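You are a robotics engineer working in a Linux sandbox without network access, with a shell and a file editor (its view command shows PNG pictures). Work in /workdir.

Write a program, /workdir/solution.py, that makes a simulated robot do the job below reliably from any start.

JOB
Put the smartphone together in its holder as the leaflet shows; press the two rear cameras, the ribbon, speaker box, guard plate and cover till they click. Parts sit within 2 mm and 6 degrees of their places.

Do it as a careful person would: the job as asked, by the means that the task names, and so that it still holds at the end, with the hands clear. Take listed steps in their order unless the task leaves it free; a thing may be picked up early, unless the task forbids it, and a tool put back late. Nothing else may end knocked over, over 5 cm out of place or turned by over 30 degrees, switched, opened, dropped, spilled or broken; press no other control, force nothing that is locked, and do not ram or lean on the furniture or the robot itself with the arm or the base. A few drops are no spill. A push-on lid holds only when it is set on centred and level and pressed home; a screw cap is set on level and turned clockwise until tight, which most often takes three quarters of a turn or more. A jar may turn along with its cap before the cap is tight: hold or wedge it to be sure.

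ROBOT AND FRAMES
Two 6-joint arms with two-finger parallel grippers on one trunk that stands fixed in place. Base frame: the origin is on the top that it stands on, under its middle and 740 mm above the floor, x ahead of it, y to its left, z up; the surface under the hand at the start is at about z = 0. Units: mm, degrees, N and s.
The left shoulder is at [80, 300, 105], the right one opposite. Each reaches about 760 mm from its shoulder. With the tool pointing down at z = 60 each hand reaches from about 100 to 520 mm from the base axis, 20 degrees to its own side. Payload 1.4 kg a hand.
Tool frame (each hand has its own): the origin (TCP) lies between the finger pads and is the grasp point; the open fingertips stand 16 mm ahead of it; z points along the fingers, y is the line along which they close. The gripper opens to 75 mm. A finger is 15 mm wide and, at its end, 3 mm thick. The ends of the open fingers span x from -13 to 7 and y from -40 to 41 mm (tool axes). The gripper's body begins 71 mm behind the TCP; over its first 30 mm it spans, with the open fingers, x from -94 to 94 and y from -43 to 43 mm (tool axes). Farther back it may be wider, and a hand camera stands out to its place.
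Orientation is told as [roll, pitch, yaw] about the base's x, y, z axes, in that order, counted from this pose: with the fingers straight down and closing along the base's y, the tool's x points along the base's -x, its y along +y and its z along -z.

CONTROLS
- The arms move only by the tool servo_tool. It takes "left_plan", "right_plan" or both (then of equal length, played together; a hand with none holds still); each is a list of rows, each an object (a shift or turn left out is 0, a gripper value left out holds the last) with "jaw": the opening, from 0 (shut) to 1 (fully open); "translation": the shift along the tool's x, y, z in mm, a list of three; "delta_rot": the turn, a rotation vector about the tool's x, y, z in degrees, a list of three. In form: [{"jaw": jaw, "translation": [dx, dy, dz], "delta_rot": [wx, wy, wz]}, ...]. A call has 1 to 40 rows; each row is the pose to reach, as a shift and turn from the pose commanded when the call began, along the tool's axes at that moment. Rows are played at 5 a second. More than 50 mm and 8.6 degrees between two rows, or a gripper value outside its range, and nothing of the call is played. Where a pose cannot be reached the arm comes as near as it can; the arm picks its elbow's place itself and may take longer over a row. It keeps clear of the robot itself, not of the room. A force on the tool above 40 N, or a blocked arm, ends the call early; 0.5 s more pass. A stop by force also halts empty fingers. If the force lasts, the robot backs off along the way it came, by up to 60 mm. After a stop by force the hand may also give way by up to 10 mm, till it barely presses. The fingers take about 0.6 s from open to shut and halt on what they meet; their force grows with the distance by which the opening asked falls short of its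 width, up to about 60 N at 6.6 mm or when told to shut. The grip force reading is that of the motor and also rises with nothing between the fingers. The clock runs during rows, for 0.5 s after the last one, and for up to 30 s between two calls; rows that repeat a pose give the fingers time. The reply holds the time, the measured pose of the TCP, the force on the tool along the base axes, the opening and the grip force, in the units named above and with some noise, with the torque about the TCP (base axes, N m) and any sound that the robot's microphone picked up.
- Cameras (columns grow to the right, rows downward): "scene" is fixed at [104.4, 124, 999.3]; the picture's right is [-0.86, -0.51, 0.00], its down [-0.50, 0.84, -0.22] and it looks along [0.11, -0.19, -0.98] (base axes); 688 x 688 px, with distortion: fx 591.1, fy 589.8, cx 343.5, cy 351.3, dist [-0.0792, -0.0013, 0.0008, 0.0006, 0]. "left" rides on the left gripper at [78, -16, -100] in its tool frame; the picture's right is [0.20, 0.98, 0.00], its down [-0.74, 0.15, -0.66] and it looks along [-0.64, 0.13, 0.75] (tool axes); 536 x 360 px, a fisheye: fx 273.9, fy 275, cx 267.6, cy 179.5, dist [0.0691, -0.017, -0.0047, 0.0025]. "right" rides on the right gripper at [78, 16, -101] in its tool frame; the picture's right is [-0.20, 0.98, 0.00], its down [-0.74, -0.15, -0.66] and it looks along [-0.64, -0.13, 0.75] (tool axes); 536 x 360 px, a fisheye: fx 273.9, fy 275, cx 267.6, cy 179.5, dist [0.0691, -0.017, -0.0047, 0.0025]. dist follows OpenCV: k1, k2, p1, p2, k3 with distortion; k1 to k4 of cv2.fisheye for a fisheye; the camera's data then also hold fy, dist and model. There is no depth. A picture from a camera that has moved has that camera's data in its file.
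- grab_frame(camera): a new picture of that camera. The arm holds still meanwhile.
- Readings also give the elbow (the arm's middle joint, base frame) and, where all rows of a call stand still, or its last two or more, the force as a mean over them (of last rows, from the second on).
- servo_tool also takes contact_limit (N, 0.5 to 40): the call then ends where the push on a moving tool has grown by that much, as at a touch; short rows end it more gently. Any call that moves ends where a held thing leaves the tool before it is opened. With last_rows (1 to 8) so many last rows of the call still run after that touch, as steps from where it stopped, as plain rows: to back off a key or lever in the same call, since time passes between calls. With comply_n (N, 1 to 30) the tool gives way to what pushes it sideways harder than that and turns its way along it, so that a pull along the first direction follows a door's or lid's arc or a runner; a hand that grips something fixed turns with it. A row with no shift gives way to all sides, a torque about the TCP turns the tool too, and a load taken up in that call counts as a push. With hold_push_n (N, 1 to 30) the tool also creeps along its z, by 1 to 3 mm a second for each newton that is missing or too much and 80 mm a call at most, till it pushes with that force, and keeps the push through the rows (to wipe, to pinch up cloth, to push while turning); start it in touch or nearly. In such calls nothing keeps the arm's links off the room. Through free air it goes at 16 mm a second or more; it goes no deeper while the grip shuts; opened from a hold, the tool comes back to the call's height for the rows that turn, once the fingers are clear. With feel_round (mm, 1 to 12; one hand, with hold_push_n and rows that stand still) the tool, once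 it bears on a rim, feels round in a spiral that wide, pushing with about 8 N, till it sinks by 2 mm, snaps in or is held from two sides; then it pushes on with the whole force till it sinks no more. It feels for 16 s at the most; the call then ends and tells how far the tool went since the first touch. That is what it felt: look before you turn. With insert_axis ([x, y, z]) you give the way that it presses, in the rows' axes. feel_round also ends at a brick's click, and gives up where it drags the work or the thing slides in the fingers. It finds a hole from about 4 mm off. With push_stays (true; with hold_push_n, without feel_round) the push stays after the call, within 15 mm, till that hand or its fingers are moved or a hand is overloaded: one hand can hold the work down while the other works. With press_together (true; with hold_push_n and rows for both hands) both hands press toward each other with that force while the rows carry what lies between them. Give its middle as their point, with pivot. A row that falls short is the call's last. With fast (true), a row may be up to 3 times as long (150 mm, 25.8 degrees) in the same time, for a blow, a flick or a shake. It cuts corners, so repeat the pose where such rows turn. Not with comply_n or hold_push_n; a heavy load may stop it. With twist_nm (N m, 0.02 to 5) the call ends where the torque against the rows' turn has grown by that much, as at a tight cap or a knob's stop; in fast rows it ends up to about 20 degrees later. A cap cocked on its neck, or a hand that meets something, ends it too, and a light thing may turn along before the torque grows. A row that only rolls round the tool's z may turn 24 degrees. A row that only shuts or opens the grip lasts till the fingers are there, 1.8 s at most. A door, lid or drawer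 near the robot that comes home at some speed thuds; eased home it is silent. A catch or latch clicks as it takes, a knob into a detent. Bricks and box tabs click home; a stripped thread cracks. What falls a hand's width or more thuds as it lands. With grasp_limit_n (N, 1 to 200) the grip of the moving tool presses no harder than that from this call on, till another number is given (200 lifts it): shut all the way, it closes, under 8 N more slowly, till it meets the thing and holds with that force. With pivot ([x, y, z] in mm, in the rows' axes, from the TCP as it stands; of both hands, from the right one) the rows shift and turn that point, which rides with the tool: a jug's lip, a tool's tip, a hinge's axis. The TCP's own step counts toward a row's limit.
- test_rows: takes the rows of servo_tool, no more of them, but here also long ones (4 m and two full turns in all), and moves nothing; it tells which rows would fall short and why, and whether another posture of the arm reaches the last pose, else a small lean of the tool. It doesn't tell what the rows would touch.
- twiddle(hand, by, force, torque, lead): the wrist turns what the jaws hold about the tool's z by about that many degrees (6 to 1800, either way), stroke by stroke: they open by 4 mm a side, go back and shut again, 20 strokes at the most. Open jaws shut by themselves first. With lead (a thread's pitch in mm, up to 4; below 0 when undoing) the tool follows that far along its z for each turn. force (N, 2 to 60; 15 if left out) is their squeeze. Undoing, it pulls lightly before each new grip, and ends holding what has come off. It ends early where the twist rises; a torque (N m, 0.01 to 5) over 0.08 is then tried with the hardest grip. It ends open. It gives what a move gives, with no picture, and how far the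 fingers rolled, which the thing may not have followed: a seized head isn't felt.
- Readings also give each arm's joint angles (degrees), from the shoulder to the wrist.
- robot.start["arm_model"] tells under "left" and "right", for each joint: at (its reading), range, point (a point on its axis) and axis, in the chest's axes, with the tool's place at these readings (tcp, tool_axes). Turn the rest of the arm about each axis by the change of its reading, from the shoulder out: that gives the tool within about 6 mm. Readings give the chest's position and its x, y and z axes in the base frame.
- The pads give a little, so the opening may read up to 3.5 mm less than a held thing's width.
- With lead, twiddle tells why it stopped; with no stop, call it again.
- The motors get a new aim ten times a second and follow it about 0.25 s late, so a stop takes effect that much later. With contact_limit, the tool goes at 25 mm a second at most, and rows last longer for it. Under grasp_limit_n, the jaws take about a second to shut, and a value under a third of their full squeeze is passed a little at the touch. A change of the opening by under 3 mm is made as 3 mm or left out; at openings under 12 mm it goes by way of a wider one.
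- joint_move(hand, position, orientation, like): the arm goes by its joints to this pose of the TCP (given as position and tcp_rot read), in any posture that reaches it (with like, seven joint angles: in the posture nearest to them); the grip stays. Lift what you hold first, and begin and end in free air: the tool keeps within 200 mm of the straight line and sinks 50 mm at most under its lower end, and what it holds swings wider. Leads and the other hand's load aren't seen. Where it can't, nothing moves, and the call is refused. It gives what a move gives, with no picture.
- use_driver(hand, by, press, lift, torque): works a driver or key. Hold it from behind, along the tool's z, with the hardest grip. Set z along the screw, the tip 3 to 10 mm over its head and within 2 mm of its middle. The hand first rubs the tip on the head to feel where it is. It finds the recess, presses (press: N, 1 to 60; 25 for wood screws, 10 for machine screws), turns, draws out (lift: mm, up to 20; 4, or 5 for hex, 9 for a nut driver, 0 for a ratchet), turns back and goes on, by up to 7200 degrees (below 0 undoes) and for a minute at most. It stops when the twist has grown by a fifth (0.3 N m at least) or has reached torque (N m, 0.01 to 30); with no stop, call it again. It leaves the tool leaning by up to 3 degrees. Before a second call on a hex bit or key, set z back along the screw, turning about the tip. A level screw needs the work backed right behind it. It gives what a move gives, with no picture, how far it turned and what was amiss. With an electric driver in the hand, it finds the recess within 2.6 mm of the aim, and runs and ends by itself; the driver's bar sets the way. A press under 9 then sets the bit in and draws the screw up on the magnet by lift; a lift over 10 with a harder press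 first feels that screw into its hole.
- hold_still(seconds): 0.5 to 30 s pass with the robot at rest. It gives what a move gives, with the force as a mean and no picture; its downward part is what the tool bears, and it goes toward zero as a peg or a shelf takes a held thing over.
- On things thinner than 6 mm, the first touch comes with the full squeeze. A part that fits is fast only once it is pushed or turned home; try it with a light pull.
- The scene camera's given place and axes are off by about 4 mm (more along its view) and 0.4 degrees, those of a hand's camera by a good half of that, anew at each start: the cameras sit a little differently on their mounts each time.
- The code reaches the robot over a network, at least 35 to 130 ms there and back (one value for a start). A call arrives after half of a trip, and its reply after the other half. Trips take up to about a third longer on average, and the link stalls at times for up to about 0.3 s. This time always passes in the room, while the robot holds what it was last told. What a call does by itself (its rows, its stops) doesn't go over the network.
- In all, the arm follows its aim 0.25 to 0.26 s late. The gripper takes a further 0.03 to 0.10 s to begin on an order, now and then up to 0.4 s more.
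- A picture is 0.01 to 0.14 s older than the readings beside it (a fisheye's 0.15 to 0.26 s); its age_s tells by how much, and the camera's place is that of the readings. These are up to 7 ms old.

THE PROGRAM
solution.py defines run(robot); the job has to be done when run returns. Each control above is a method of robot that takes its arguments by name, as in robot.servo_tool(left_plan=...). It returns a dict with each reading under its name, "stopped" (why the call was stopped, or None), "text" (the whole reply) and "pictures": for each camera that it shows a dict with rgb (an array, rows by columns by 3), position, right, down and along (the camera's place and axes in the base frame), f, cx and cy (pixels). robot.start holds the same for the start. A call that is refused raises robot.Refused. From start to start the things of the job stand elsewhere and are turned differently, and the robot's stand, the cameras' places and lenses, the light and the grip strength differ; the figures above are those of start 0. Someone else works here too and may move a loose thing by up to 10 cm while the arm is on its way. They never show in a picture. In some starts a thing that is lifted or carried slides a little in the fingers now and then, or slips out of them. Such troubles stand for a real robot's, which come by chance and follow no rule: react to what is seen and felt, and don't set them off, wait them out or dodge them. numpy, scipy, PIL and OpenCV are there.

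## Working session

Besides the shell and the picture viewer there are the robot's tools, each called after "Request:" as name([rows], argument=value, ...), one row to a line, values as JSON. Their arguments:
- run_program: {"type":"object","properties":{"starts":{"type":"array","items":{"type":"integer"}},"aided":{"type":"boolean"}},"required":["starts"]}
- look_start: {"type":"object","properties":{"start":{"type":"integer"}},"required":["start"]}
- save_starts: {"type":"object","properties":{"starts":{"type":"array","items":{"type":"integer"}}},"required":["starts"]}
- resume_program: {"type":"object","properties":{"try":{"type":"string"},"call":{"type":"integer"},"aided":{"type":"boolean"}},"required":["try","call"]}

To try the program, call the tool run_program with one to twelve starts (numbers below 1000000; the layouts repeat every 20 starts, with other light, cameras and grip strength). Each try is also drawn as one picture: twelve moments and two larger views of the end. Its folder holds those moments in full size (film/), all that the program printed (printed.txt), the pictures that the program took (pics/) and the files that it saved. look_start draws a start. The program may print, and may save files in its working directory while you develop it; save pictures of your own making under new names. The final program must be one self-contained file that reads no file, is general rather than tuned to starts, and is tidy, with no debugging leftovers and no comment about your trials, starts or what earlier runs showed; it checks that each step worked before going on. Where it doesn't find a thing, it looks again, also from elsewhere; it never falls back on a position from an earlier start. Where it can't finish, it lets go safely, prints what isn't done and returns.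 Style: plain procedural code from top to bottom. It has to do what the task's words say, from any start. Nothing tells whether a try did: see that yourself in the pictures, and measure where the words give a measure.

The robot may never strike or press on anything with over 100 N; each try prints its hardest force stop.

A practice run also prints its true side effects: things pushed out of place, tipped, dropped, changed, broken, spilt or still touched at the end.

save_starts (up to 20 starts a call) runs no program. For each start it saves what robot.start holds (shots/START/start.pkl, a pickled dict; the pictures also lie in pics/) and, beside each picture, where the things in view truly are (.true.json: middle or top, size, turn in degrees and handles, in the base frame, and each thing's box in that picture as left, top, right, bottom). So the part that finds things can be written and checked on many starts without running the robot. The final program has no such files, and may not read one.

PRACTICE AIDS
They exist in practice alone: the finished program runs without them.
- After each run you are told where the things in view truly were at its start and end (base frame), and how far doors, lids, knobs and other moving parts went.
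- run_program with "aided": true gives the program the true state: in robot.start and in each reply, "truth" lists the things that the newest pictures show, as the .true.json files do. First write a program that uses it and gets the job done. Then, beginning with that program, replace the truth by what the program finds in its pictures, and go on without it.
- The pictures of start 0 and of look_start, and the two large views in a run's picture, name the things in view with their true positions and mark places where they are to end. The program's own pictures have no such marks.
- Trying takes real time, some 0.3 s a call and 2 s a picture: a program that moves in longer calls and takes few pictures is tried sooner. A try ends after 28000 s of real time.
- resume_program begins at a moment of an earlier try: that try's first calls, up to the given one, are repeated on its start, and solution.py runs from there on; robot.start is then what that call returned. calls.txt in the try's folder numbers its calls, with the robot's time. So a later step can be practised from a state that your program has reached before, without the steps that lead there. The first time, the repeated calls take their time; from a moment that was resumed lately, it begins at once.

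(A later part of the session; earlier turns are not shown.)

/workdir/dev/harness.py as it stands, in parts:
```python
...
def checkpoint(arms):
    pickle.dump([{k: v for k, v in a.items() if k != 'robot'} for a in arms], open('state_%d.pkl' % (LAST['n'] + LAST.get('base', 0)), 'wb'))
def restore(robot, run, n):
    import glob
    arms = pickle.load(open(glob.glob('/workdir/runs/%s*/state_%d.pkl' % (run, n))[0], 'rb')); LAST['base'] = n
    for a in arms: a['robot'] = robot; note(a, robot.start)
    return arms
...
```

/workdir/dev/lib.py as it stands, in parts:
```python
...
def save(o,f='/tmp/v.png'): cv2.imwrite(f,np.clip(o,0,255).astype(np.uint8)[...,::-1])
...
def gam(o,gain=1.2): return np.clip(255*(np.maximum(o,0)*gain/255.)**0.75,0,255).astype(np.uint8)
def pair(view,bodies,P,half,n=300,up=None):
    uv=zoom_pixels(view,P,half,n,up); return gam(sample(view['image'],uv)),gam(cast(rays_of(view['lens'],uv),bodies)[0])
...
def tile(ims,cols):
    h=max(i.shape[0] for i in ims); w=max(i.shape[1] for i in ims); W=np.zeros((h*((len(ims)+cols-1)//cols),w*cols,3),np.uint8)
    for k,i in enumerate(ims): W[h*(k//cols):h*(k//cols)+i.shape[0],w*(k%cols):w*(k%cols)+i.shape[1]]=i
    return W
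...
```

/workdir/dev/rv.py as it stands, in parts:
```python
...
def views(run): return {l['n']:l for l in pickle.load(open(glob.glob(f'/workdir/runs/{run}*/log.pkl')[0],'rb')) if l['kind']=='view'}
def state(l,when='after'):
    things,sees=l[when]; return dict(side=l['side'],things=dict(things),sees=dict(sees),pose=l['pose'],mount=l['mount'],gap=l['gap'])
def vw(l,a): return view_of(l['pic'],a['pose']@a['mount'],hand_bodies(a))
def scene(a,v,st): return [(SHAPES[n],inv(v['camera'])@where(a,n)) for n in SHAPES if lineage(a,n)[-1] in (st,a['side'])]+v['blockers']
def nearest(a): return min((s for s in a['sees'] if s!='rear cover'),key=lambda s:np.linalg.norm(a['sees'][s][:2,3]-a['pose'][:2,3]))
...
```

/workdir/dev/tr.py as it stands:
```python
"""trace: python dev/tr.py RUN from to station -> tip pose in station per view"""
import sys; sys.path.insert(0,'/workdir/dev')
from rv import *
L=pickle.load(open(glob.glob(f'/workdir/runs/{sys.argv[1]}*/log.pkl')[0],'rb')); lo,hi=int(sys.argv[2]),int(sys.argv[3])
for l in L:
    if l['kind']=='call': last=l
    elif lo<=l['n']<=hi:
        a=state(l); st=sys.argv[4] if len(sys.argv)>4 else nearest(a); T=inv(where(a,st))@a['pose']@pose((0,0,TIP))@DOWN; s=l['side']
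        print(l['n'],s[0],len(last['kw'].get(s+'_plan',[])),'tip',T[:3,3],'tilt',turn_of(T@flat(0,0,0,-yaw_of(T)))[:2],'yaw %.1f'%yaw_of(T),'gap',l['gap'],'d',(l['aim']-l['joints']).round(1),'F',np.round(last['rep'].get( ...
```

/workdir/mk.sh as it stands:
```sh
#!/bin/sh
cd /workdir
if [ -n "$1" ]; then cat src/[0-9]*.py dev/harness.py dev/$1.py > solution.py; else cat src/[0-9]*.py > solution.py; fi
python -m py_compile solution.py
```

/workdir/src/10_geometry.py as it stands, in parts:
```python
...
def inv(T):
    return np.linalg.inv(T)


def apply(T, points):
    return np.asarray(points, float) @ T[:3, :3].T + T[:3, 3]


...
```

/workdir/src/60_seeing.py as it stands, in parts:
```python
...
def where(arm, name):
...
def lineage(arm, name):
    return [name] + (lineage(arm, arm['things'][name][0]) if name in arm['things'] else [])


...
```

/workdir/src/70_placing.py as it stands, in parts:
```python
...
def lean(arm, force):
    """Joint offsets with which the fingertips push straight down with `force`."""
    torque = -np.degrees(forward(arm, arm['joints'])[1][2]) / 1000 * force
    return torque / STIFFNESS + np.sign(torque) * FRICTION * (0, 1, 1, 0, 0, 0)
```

View /tmp/v.png

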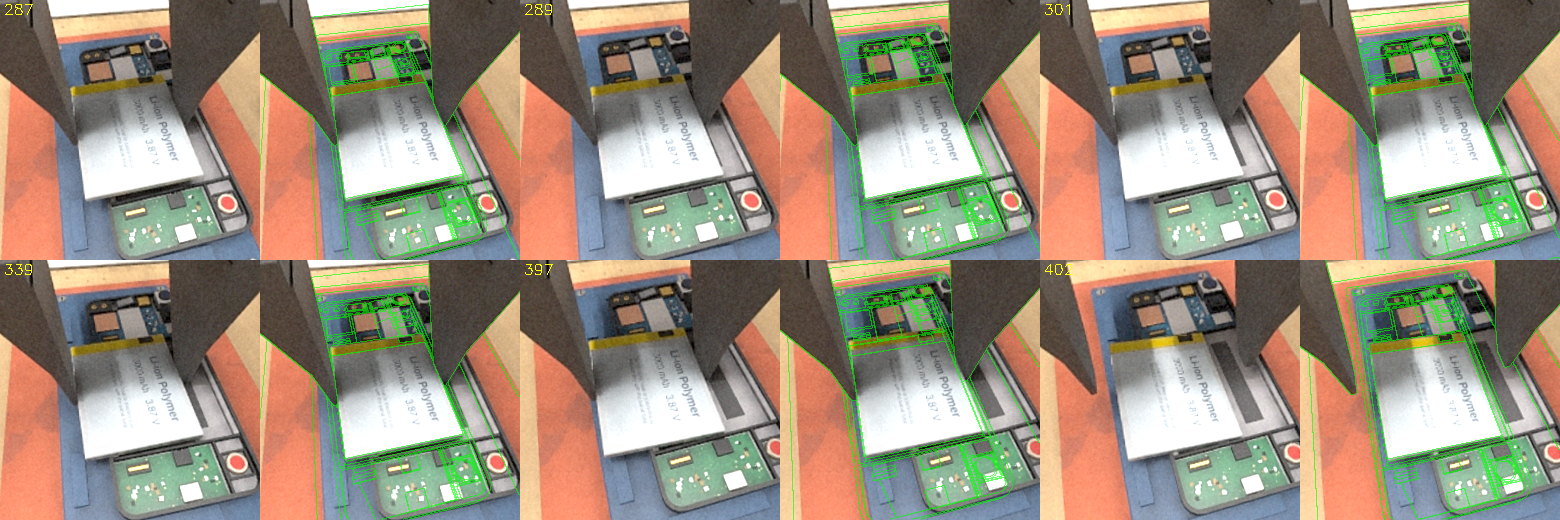

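```bash
cd /workdir && python dev/tr.py 013 244 283 holder; python -c "
import sys; sys.path.insert(0,'dev')
from rv import *
V=views('013')
save(tile([gam(V[n]['pic']['rgb'],1.1) for n in (245,262,266,269,283,285)],3))
"; ls runs/013_start0/film; sed -n '440,470p' runs/013_start0/calls.txt | tr '\n' ';'
```

```text
245 l 4 tip [-62.08  25.06  18.23] tilt [-1.69 -0.23] yaw 87.6 gap 17.0 d [ 0. -0.  0. -0.  0.  0.] F [-1.  1. -0.] fr [ 0.18 -0.05]
248 l 3 tip [-60.25  27.37  26.37] tilt [-1.39 -0.52] yaw 87.6 gap 40.0 d [-0.  -0.1  0.1 -0.  -0.  -0. ] F [-1.  1. -1.] fr [ 0.18 -0.05]
250 l 9 tip [-62.12  25.    27.74] tilt [ 2.23 -0.56] yaw 86.8 gap 0.0 d [ 0.3  0.9 -0.6  0.6  0.6  0.6] F [-5.  5. -1.] fr [ 0.18 -0.05]
252 l 9 tip [-61.65  24.39  20.57] tilt [ 2.19 -0.89] yaw 86.8 gap 0.0 d [ 0.4  1.1 -0.7  0.6  0.7  0.6] F [-6.  8. -1.] fr [ 0.19 -0.04]
254 l 5 tip [-60.8   24.73  20.74] tilt [2.98 1.37] yaw 86.9 gap 0.0 d [ 0.3  1.3 -0.6  0.1  0.7  0.4] F [-4.  7. -0.] fr [ 0.19 -0.04]
256 l 7 tip [-60.94  24.34  19.3 ] tilt [3.04 1.79] yaw 87.0 gap 0.0 d [ 0.1  3.4  2.2 -0.3  0.7 -0. ] F [ 2. -2. 14.] fr [ 0.19 -0.04]
258 l 7 tip [-60.93  24.35  19.3 ] tilt [3.13 1.88] yaw 87.0 gap 0.0 d [ 0.1  4.8  3.2 -0.9  1.3 -0. ] F [-0.  0. 17.] fr [ 0.19 -0.04]
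260 l 7 tip [-60.93  24.33  19.27] tilt [3.15 2.01] yaw 86.9 gap 0.0 d [ 0.1  6.3  3.8 -1.4  1.9  0. ] F [ 0.  0. 23.] fr [ 0.19 -0.04]
262 l 7 tip [-60.92  24.32  19.27] tilt [3.14 2.1 ] yaw 86.9 gap 0.0 d [-0.   7.5  4.8 -2.2  2.6  0.1] F [-1.  1. 27.] fr [ 0.18 -0.04]
266 l 3 tip [-59.32  26.91  29.76] tilt [3.08 1.58] yaw 87.0 gap 40.0 d [ 0.  -0.1  0.   0.  -0.1 -0.1] F [-1.  1. -1.] fr [ 0.19 -0.04]
269 r 24 tip [240.48  95.94  52.88] tilt [ 0.32 -0.01] yaw -179.6 gap 71.8 d [ 0.4  1.1 -1.1  0.7  0.8  0.6] F [-7. -1. -1.] fr [ 0.19 -0.04]
271 r 9 tip [242.22  95.05  26.48] tilt [0.21 0.39] yaw -179.5 gap 71.8 d [ 0.4  1.3 -1.   0.4  1.   0.8] F [-7. -2. -2.] fr [ 0.19 -0.04]
273 r 9 tip [243.18  97.15  14.13] tilt [0.41 0.19] yaw -179.3 gap 71.8 d [ 0.4  0.9 -0.8  0.5  0.7  0.8] F [-6. -2. -1.] fr [ 0.19 -0.04]
275 r 9 tip [242.36  96.48  16.11] tilt [0.62 0.1 ] yaw -179.5 gap 71.8 d [ 0.2  1.  -0.7  0.4  0.8  0.6] F [-7. -3. -2.] fr [ 0.19 -0.04]
277 r 9 tip [243.71  96.26  14.12] tilt [ 0.52 -0.  ] yaw -179.5 gap 71.8 d [ 0.4  0.8 -0.7  0.5  0.8  0.8] F [-6. -2. -1.] fr [ 0.19 -0.04]
279 r 5 tip [242.13  96.17  14.1 ] tilt [0.41 0.7 ] yaw -179.6 gap 71.8 d [ 0.1 -0.   0.1 -0.1  0.8  0. ] F [-2. -1. -1.] fr [ 0.19 -0.04]
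281 r 8 tip [242.11  96.59  14.11] tilt [0.51 0.8 ] yaw -179.6 gap 55.5 d [ 0.1  0.  -0.   0.1  0.1  0.1] F [-0. -0.  0.] fr [ 0.19 -0.04]
283 r 7 tip [241.89  97.51  30.03] tilt [0.71 0.9 ] yaw -179.6 gap 55.5 d [ 0.1 -1.4 -0.9  0.5  0.1  0.1] F [-0. -0. -4.] fr [ 0.19 -0.04]
00_0s.png
01_27s.png
02_63s.png
03_86s.png
04_127s.png
05_160s.png
06_226s.png
07_282s.png
08_393s.png
09_486s.png
10_635s.png
11_703s.png
440 515.5 s servo_tool;441 515.5 s grab_frame;442 517.8 s servo_tool;443 517.8 s grab_frame;444 520.0 s servo_tool;445 521.9 s servo_tool;446 523.1 s servo_tool;447 523.1 s grab_frame;448 527.7 s servo_tool;449 533.1 s servo_tool;450 533.2 s grab_frame;451 535.7 s servo_tool;452 535.7 s grab_frame;453 538.2 s servo_tool;454 538.2 s grab_frame;455 540.6 s servo_tool;456 540.6 s grab_frame;457 543.1 s servo_tool;458 543.1 s grab_frame;459 544.7 s servo_tool;460 544.8 s grab_frame;461 547.0 s servo_tool;462 547.0 s grab_frame;463 549.1 s servo_tool;464 549.1 s grab_frame;465 552.9 s servo_tool;466 553.0 s grab_frame;467 555.8 s servo_tool;468 555.9 s grab_frame;469 559.0 s servo_tool;470 559.0 s grab_frame;
```

View /tmp/v.png

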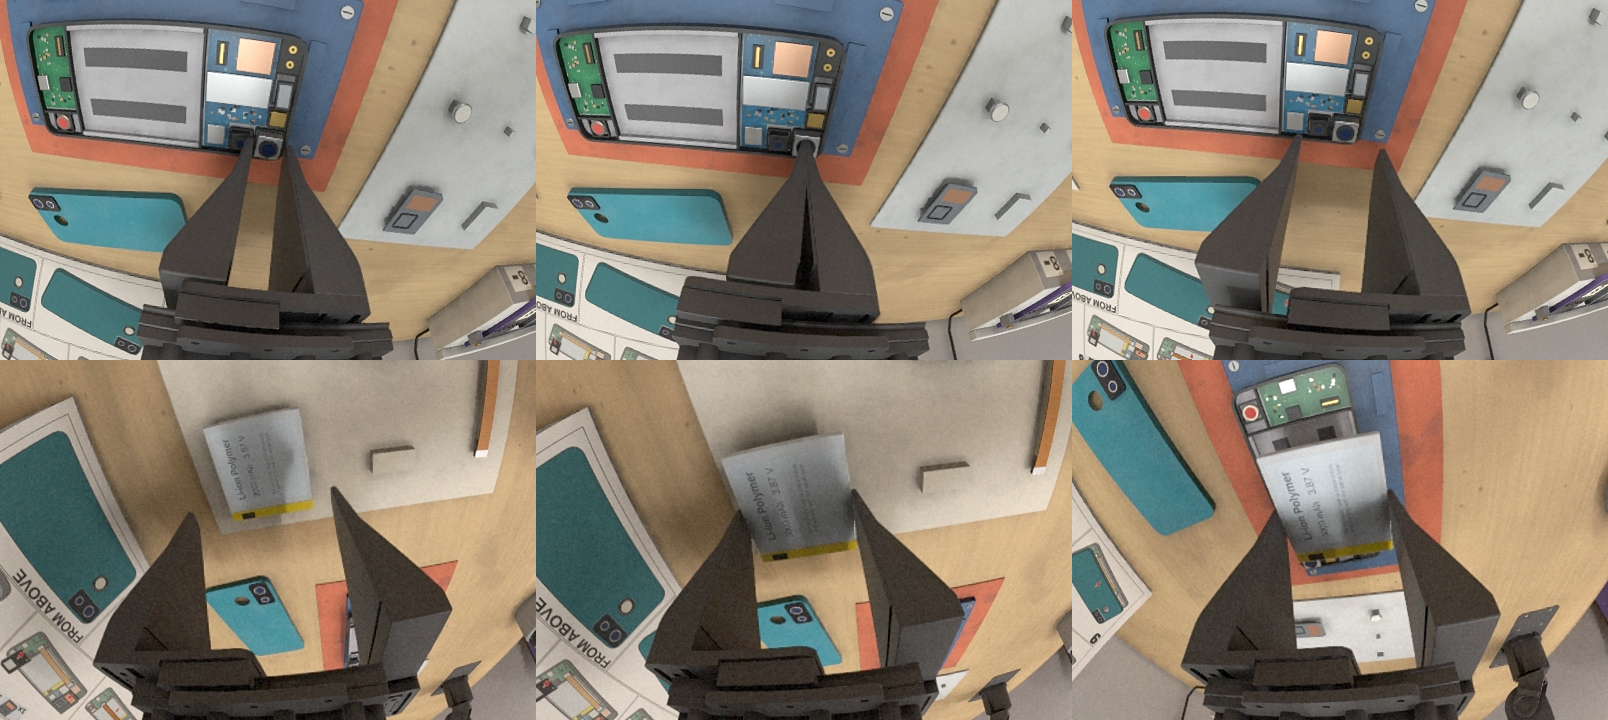

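```bash
cd /workdir && python -c "
import sys; sys.path.insert(0,'dev')
from rv import *
V=views('013')
ims=[]
for n in (269,271,273,279,281,283):
    i=gam(V[n]['pic']['rgb'],1.4)[180:360,280:440]; i=cv2.resize(i,None,fx=3,fy=3,interpolation=cv2.INTER_CUBIC); cv2.putText(i,str(n),(3,14),0,0.5,(255,255,0),1); ims.append(i)
save(tile(ims,3))
L=pickle.load(open('runs/013_start0/log.pkl','rb'))
for l in L:
    if l['kind']=='call' and l['n'] in (263,264,265,267,268,284):
        s='left' if 'left_plan' in l['kw'] else 'right'
        print(l['n'],l['rep']['time_s'],l['rep'][s+'_position'],l['rep']['stopped']); print(np.array([r['translation']+r['delta_rot'] for r in l['kw'][s+'_plan']]).round(0).astype(int).tolist())
"
```

```text
263 520.0 [323.0, 14.4, 38.2] None
[[-6, -5, -19, 2, -2, 0], [-12, -10, -39, 5, -3, -1], [-17, -13, -59, 7, -5, -1], [-21, -16, -79, 10, -7, -1], [-21, -16, -79, 10, -7, -1]]
264 521.9 [325.1, 12.9, 49.2] None
[[-5, -2, -15, 1, -1, 0], [-5, -2, -17, 1, -1, 0], [-5, -2, -19, 1, -1, 0], [-6, -2, -20, 1, -1, 0], [-6, -2, -22, 1, -1, 0], [-6, -2, -24, 1, -1, 0], [-6, -2, -24, 1, -1, 0]]
265 523.1 [325.5, 13.1, 48.4] None
[[3, 2, 14, -1, 1, 0], [3, 2, 14, -1, 1, 0], [3, 2, 14, -1, 1, 0]]
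267 527.7 [244.6, 406.4, 128.4] None
[[-1, 0, -13, 0, 0, 0], [20, 19, -26, 0, 1, 7], [41, 39, -40, 0, 2, 15], [62, 60, -53, 1, 3, 22], [82, 82, -67, 1, 4, 29], [102, 104, -80, 2, 5, 37], [121, 126, -93, 2, 6, 44], [103, 147, -91, 2, 6, 36], [88, 171, -90, 2, 6, 29], [76, 197, -88, 1, 6, 21], [68, 224, -87, 1, 6, 13], [63, 252, -87, 0, 6, 5], [63, 280, -87, 0, 6, -2], [66, 308, -87, 0, 6, -10], [73, 336, -88, -1, 6, -18], [83, 362, -89, -1, 6, -26], [97, 387, -90, -2, 6, -33]]
268 533.1 [392.2, -278.3, 64.8] None
[[-5, 6, 3, 0, 0, -8], [-11, 12, 7, 0, 0, -15], [-17, 19, 10, -1, 0, -23], [-22, 27, 14, -1, -1, -30], [-28, 35, 17, -1, -1, -38], [-34, 45, 21, -1, -1, -46], [-39, 55, 24, -1, -1, -53], [-44, 65, 28, -1, -2, -61], [-49, 77, 31, -2, -2, -69], [-54, 90, 35, -2, -2, -76], [-58, 103, 38, -2, -2, -84], [-61, 117, 42, -2, -3, -91], [-63, 132, 45, -2, -3, -99], [-64, 148, 48, -2, -3, -107], [-65, 164, 52, -2, -4, -114], [-64, 181, 55, -3, -4, -122], [-64, 181, 55, -3, -4, -122], [-68, 185, 58, -2, -2, -121], [-68, 185, 60, -2, -1, -121], [-68, 185, 61, -2, -1, -121], [-68, 186, 63, -1, 0, -121], [-68, 186, 65, -1, 1, -121], [-68, 186, 66, -1, 2, -121], [-68, 186, 66, -1, 2, -121]]
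284 552.9 [290.9, -48.0, 69.0] None
[[0, 0, -9, 0, 0, 0], [-36, 3, -10, 0, -1, 0], [-71, 10, -12, 0, -1, 0], [-106, 21, -13, 0, -2, 0], [-139, 36, -15, 0, -2, 0], [-172, 54, -17, -1, -3, 0], [-202, 76, -19, -1, -3, 0], [-231, 101, -21, -2, -4, 0], [-231, 101, -21, -2, -4, 0], [-235, 99, -17, -2, -2, 1], [-235, 99, -15, -2, -2, 1], [-235, 99, -14, -2, -1, 1], [-235, 99, -12, -2, 0, 1], [-235, 99, -10, -2, 0, 1], [-236, 99, -9, -2, 1, 1], [-236, 99, -9, -2, 1, 1]]
```

View /tmp/v.png

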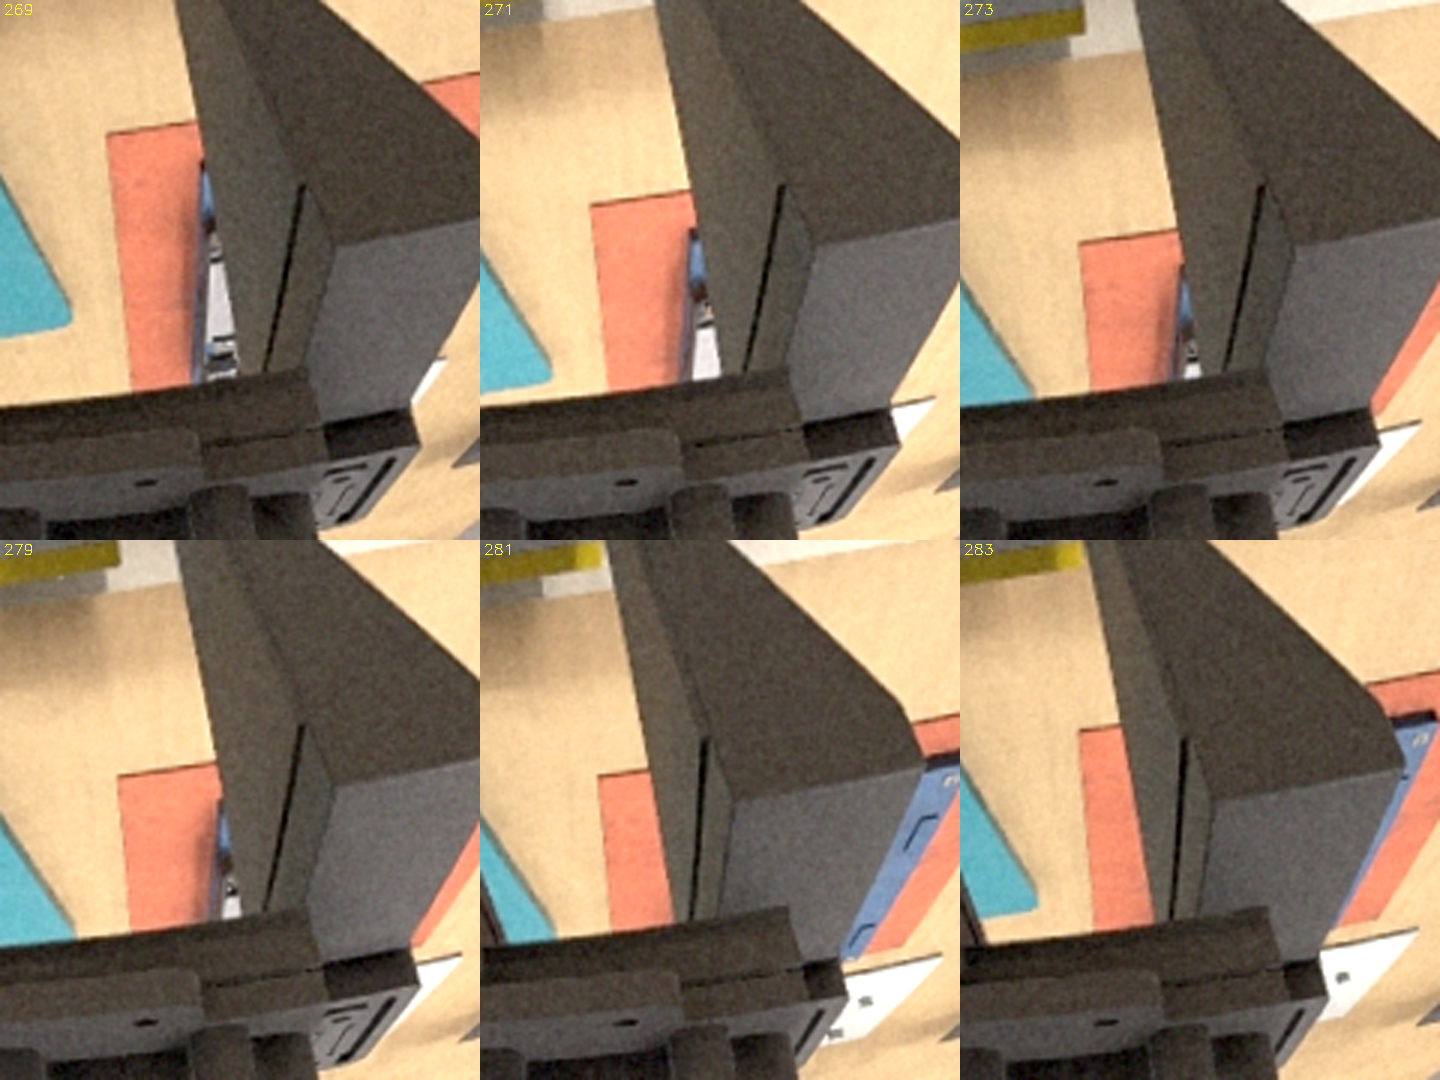

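```bash
cd /workdir && cat > dev/e12.py <<'EOF'
def experiment(robot):
    L = {l['n']: l for l in pickle.load(open('/workdir/runs/013_start0/log.pkl', 'rb')) if l['kind'] == 'call'}
    def tell(tag):
        robot.grab_frame(camera='scene'); print(tag, [(k[:5], t['centre']) for k, t in LAST['truth'].items() if k in ('ear speaker', 'socket board', 'coin motor', 'rear cover', 'motherboard')])
    tell('before')
    for n in (267, 268, 270):
        r = robot.servo_tool(**L[n]['kw']); tell(n)
EOF
./mk.sh e12; python -c "
import sys; sys.path.insert(0,'dev')
from rv import *
V=views('013'); ims=[]
for n in (269,271):
    l=V[n]; a=state(l); v=vw(l,a); a['sees']['holder']=state(V[285])['sees']['holder']; P=apply(inv(v['camera']),a['sees']['holder']@np.array([0,30,10,1.]))[:3] if 0 else apply(inv(v['camera'])@a['sees']['holder'],(20,30,10))
    ims+=list(pair(v,scene(a,v,'holder'),P,50,400))
save(tile(ims,4))"
```

```text
(no output)
```

View /tmp/v.png

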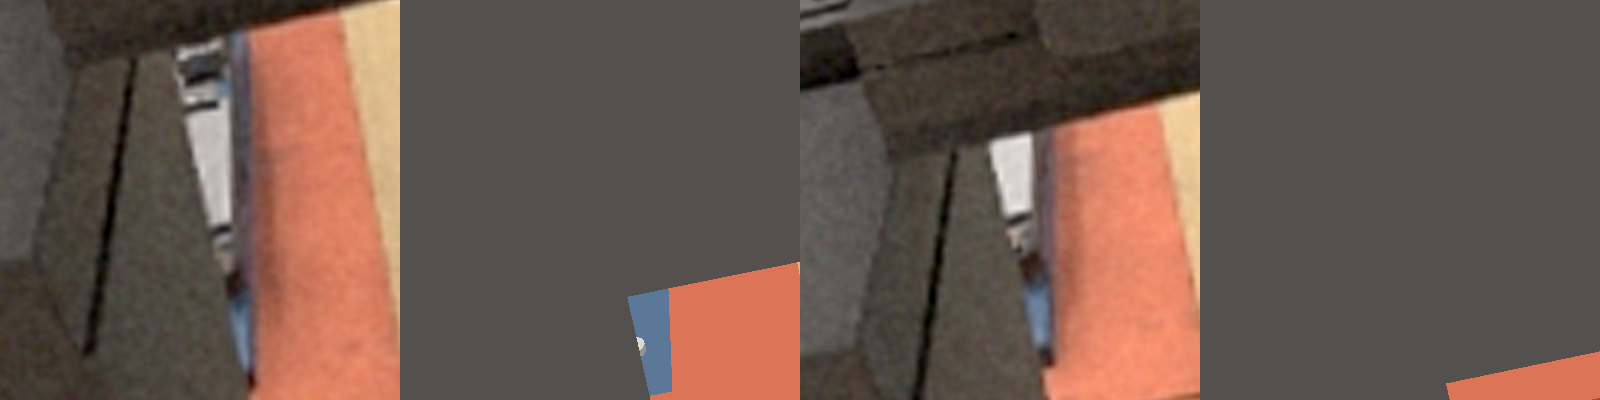

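Request:
resume_program(try="013_start0", call=447, aided=true)

```text
start 0: the program ran to its end; ended at 535 s after 7 calls; force stops 0; side effects: none; picture: runs/014_start0/film.png
truly, at the start (base frame, mm): ear speaker middle [290.0, 238.0, 13.0], turned -92.0 degrees; selfie camera middle [287.0, 183.0, 13.0], turned -92.0 degrees; coin motor middle [391.0, -366.0, 13.0], turned -90.0 degrees; motherboard middle [375.0, 221.0, 12.0], turned -92.0 degrees; socket board middle [306.0, -273.0, 13.0], turned -90.0 degrees; pouch battery middle [391.0, -282.0, 13.0], turned -90.0 degrees; finger reader middle [285.0, 128.0, 12.0], turned -92.0 degrees; large camera middle [224.0, 225.0, 15.0], turned -92.0 degrees; small camera middle [221.0, 150.0, 14.0], turned -92.0 degrees; link ribbon middle [236.0, -315.0, 10.0], turned -90.0 degrees; speaker box middle [306.0, -353.0, 12.0], turned -90.0 degrees; guard plate middle [369.0, 141.0, 12.0], turned -92.0 degrees; rear cover middle [433.0, -97.0, 4.0], turned 99.0 degrees; large parts rest middle [321.0, -315.0, 6.0], turned -90.0 degrees; green slim plug middle [395.0, 406.0, 4.0], turned -90.0 degrees; small parts rest middle [302.0, 182.0, 6.0], turned -92.0 degrees
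truly, at the end (base frame, mm): ear speaker middle [298.0, 25.0, 15.0], turned -87.0 degrees; selfie camera middle [311.0, 25.0, 14.0], turned -89.0 degrees; coin motor middle [329.0, -97.0, 15.0], turned -91.0 degrees; motherboard middle [303.0, 4.0, 14.0], turned -89.0 degrees; socket board middle [297.0, -98.0, 14.0], turned -89.0 degrees; pouch battery middle [391.0, -282.0, 13.0], turned -90.0 degrees; finger reader middle [285.0, 128.0, 12.0], turned -92.0 degrees; large camera middle [326.0, 23.0, 17.0], turned -88.0 degrees; small camera middle [326.0, 8.0, 17.0], turned -87.0 degrees; link ribbon middle [236.0, -315.0, 10.0], turned -90.0 degrees; speaker box middle [306.0, -353.0, 12.0], turned -90.0 degrees; guard plate middle [369.0, 141.0, 12.0], turned -92.0 degrees; rear cover middle [433.0, -97.0, 4.0], turned 99.0 degrees; large parts rest middle [321.0, -315.0, 6.0], turned -90.0 degrees; green dock lead middle [290.0, 425.0, 2.0]; yellow dock lead middle [290.0, 514.0, 2.0]
before [('ear s', [298.0, 25.0, 15.0]), ('coin ', [329.0, -97.0, 15.0]), ('mothe', [303.0, 4.0, 14.0]), ('socke', [297.0, -98.0, 14.0]), ('rear ', [433.0, -97.0, 4.0])]
267 [('ear s', [298.0, 25.0, 15.0]), ('coin ', [329.0, -97.0, 15.0]), ('mothe', [303.0, 4.0, 14.0]), ('socke', [297.0, -98.0, 14.0]), ('rear ', [433.0, -97.0, 4.0])]
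268 [('ear s', [298.0, 25.0, 15.0]), ('coin ', [329.0, -97.0, 15.0]), ('mothe', [303.0, 4.0, 14.0]), ('socke', [297.0, -98.0, 14.0]), ('rear ', [433.0, -97.0, 4.0])]
270 [('ear s', [298.0, 25.0, 15.0]), ('coin ', [329.0, -97.0, 15.0]), ('mothe', [303.0, 4.0, 14.0]), ('socke', [297.0, -98.0, 14.0]), ('rear ', [433.0, -97.0, 4.0])]
real s 319 cpu 1 calls 7 sim 535.1
```

```bash
cd /workdir && python dev/tr.py 013 18 70 holder | cut -c1-150; python -c "
import sys; sys.path.insert(0,'dev')
from rv import *
V=views('013')
def f(n):
    i=gam(V[n]['pic']['rgb'],1.1)[:260,:400].copy(); cv2.putText(i,str(n),(3,14),0,0.5,(255,255,0),1); return i
save(tile([f(n) for n in (20,22,24,26,28,30,40,60,100,138,143,163)],4))
"
```

```text
18 l 7 tip [-188.86  -69.75   35.11] tilt [0.79 0.38] yaw 87.7 gap 9.0 d [-0.  -0.8 -1.1  0.8 -0.   0. ] F [ 0.  1. -4.] fr [-0.17 -0.09]
20 l 14 tip [-48.49  24.8   57.49] tilt [ 0.32 -0.02] yaw 90.9 gap 9.0 d [ 0.6  1.4 -1.2  0.8  0.8  0.7] F [-6.  6. -2.] fr [-0.17 -0.08]
22 l 9 tip [-45.91  25.47  27.99] tilt [0.48 0.27] yaw 90.8 gap 9.0 d [ 0.3  1.  -0.7  0.5  0.6  0.6] F [-5.  7. -2.] fr [-0.18 -0.08]
24 l 9 tip [-46.88  25.58  19.37] tilt [ 0.32 -0.06] yaw 91.1 gap 9.0 d [ 0.5  1.3 -0.8  0.7  0.7  0.7] F [-5.  7. -1.] fr [-0.18 -0.08]
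26 l 9 tip [-47.39  24.89  17.12] tilt [0.1  0.31] yaw 91.2 gap 9.0 d [ 0.4  1.3 -0.7  0.6  0.7  0.7] F [-4.  5.  0.] fr [-0.18 -0.08]
28 l 9 tip [-47.87  24.28  15.02] tilt [-1.98  0.45] yaw 90.4 gap 9.0 d [ 0.4  0.9 -0.2  0.   0.8  0.8] F [-4.  6. -0.] fr [-0.17 -0.08]
30 l 5 tip [-47.84  24.3   14.98] tilt [-1.94  0.49] yaw 90.5 gap 9.0 d [ 0.1  0.1 -0.   0.1  0.6  0.8] F [ 1. -1.  0.] fr [-0.16 -0.08]
32 l 5 tip [-47.79  24.28  14.93] tilt [-1.95  0.52] yaw 90.8 gap 9.0 d [ 0.   0.1 -0.1  0.   0.7  0.8] F [-1.  2. -0.] fr [-0.15 -0.08]
34 l 5 tip [-47.78  24.24  15.  ] tilt [-1.89  0.63] yaw 91.0 gap 9.0 d [ 0.   0.1 -0.1  0.   0.8  0.7] F [ 0.  0. -0.] fr [-0.14 -0.07]
36 l 5 tip [-47.77  24.24  14.96] tilt [-1.87  0.61] yaw 91.1 gap 9.0 d [ 0.1  0.1 -0.1  0.1  0.9  0.8] F [-0.  0.  0.] fr [-0.13 -0.07]
38 l 5 tip [-47.76  24.24  14.96] tilt [-1.88  0.64] yaw 91.2 gap 9.0 d [ 0.1  0.2 -0.2  0.1  1.   0.8] F [-3.  3. -1.] fr [-0.12 -0.07]
40 l 5 tip [-47.77  24.22  15.  ] tilt [-1.84  0.69] yaw 91.3 gap 9.0 d [ 0.1  0.1 -0.1  0.1  1.   0.8] F [-1.  1. -0.] fr [-0.12 -0.07]
42 l 5 tip [-47.75  24.23  14.98] tilt [-1.81  0.71] yaw 91.4 gap 9.0 d [ 0.1  0.1 -0.1  0.   1.1  0.8] F [-3.  4. -1.] fr [-0.11 -0.07]
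44 l 5 tip [-47.75  24.21  15.  ] tilt [-1.8   0.79] yaw 91.6 gap 9.0 d [-0.   0.1 -0.1 -0.   1.   0.6] F [-1.  1. -0.] fr [-0.1  -0.07]
46 l 9 tip [-47.86  24.33  14.89] tilt [ 0.   -0.33] yaw 90.4 gap 9.0 d [ 0.3  1.1 -0.6  0.4  0.8  0.6] F [-6.  7. -1.] fr [-0.09 -0.06]
48 l 5 tip [-47.79  24.28  14.93] tilt [0.03 0.  ] yaw 90.7 gap 9.0 d [0.1 0.  0.  0.1 0.7 0.8] F [ 2. -1.  1.] fr [-0.08 -0.06]
50 l 5 tip [-47.72  24.24  14.94] tilt [0.04 0.11] yaw 91.3 gap 9.0 d [ 0.   0.  -0.   0.1  0.7  0.7] F [0. 0. 0.] fr [-0.07 -0.06]
52 l 5 tip [-47.68  24.19  15.  ] tilt [-0.14  0.33] yaw 91.8 gap 9.0 d [0.  0.  0.  0.1 0.8 0.5] F [-1.  2. -1.] fr [-0.07 -0.06]
54 l 5 tip [-47.69  24.17  15.07] tilt [-0.2   0.48] yaw 92.0 gap 9.0 d [ 0.1 -0.   0.1 -0.   0.8 -0.1] F [-0.  1. -0.] fr [-0.06 -0.06]
56 l 5 tip [-47.77  24.22  15.02] tilt [0.01 0.36] yaw 91.3 gap 9.0 d [ 0.1  0.  -0.   0.9  0.4  0.6] F [ 1. -0.  0.] fr [-0.06 -0.06]
58 l 5 tip [-47.76  24.2   15.02] tilt [0.13 0.39] yaw 91.5 gap 9.0 d [ 0.  -0.   0.1  0.2  0.9  0.5] F [ 0.  0. -0.] fr [-0.06 -0.06]
60 l 5 tip [-47.76  24.2   15.02] tilt [0.23 0.41] yaw 91.5 gap 9.0 d [0.1 0.  0.  0.3 0.9 0.7] F [-0.  0.  0.] fr [-0.05 -0.06]
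62 l 5 tip [-47.74  24.19  15.01] tilt [0.4  0.46] yaw 91.7 gap 9.0 d [ 0.  -0.   0.   0.3  1.   0.7] F [ 0. -0. -0.] fr [-0.05 -0.06]
64 l 9 tip [-47.8   24.31  14.97] tilt [ 0.1  -0.38] yaw 90.6 gap 9.0 d [ 0.6  1.2 -0.9  0.8  1.   0.9] F [-5.  6. -1.] fr [-0.04 -0.06]
66 l 5 tip [-47.74  24.25  15.08] tilt [-0.21 -0.17] yaw 91.0 gap 9.0 d [ 0.   0.1 -0.1  0.1  0.6  0.7] F [-2.  3. -1.] fr [-0.04 -0.06]
68 l 5 tip [-47.7   24.22  15.13] tilt [-0.41  0.01] yaw 91.3 gap 9.0 d [0.1 0.1 0.  0.1 0.7 0.8] F [-2.  2. -1.] fr [-0.03 -0.06]
70 l 5 tip [-47.68  24.21  15.09] tilt [-0.31  0.01] yaw 91.5 gap 9.0 d [ 0.   0.1 -0.   0.1  0.8  0.8] F [-1.  2. -1.] fr [-0.03 -0.06]
```

View /tmp/v.png

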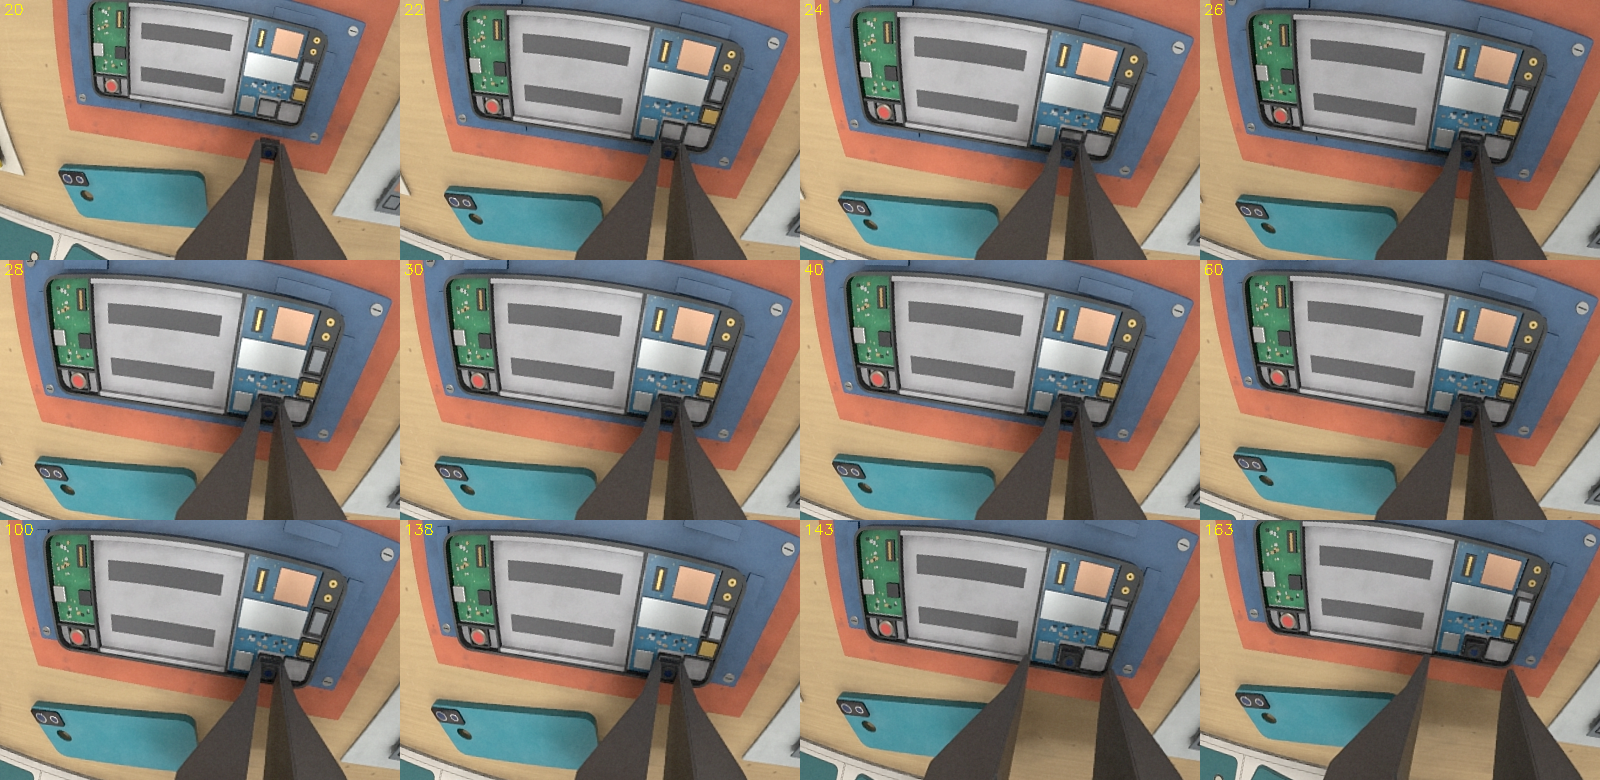

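```bash
cd /workdir
python - <<'EOF'
import sys; sys.path.insert(0,'/workdir/dev')
from rv import *
V=views('013'); W=views('012'); ims=[]
def z(V,name,n,half):
    l=V[n]; a=state(l); v=vw(l,a); st=lineage(a,name)[-1]
    if st==a['side']: st=nearest(a)
    P=apply(inv(v['camera'])@where(a,name),(0,0,2)); return list(pair(v,scene(a,v,st),P,half,260))
ims=z(V,'small camera',4,11)+z(V,'small camera',12,11)+z(V,'small camera',18,11)+z(V,'large camera',167,13)+z(V,'large camera',183,13)+z(V,'large camera',189,13)+z(W,'coin motor',6,10)+z(W,'coin motor',10,10)+z(W,'coin motor',16,10)+z(V,'pouch battery',271,50)+z(V,'pouch battery',283,50)+z(V,'large camera',266,18)
save(tile(ims,6))
EOF
```

```text
(no output)
```

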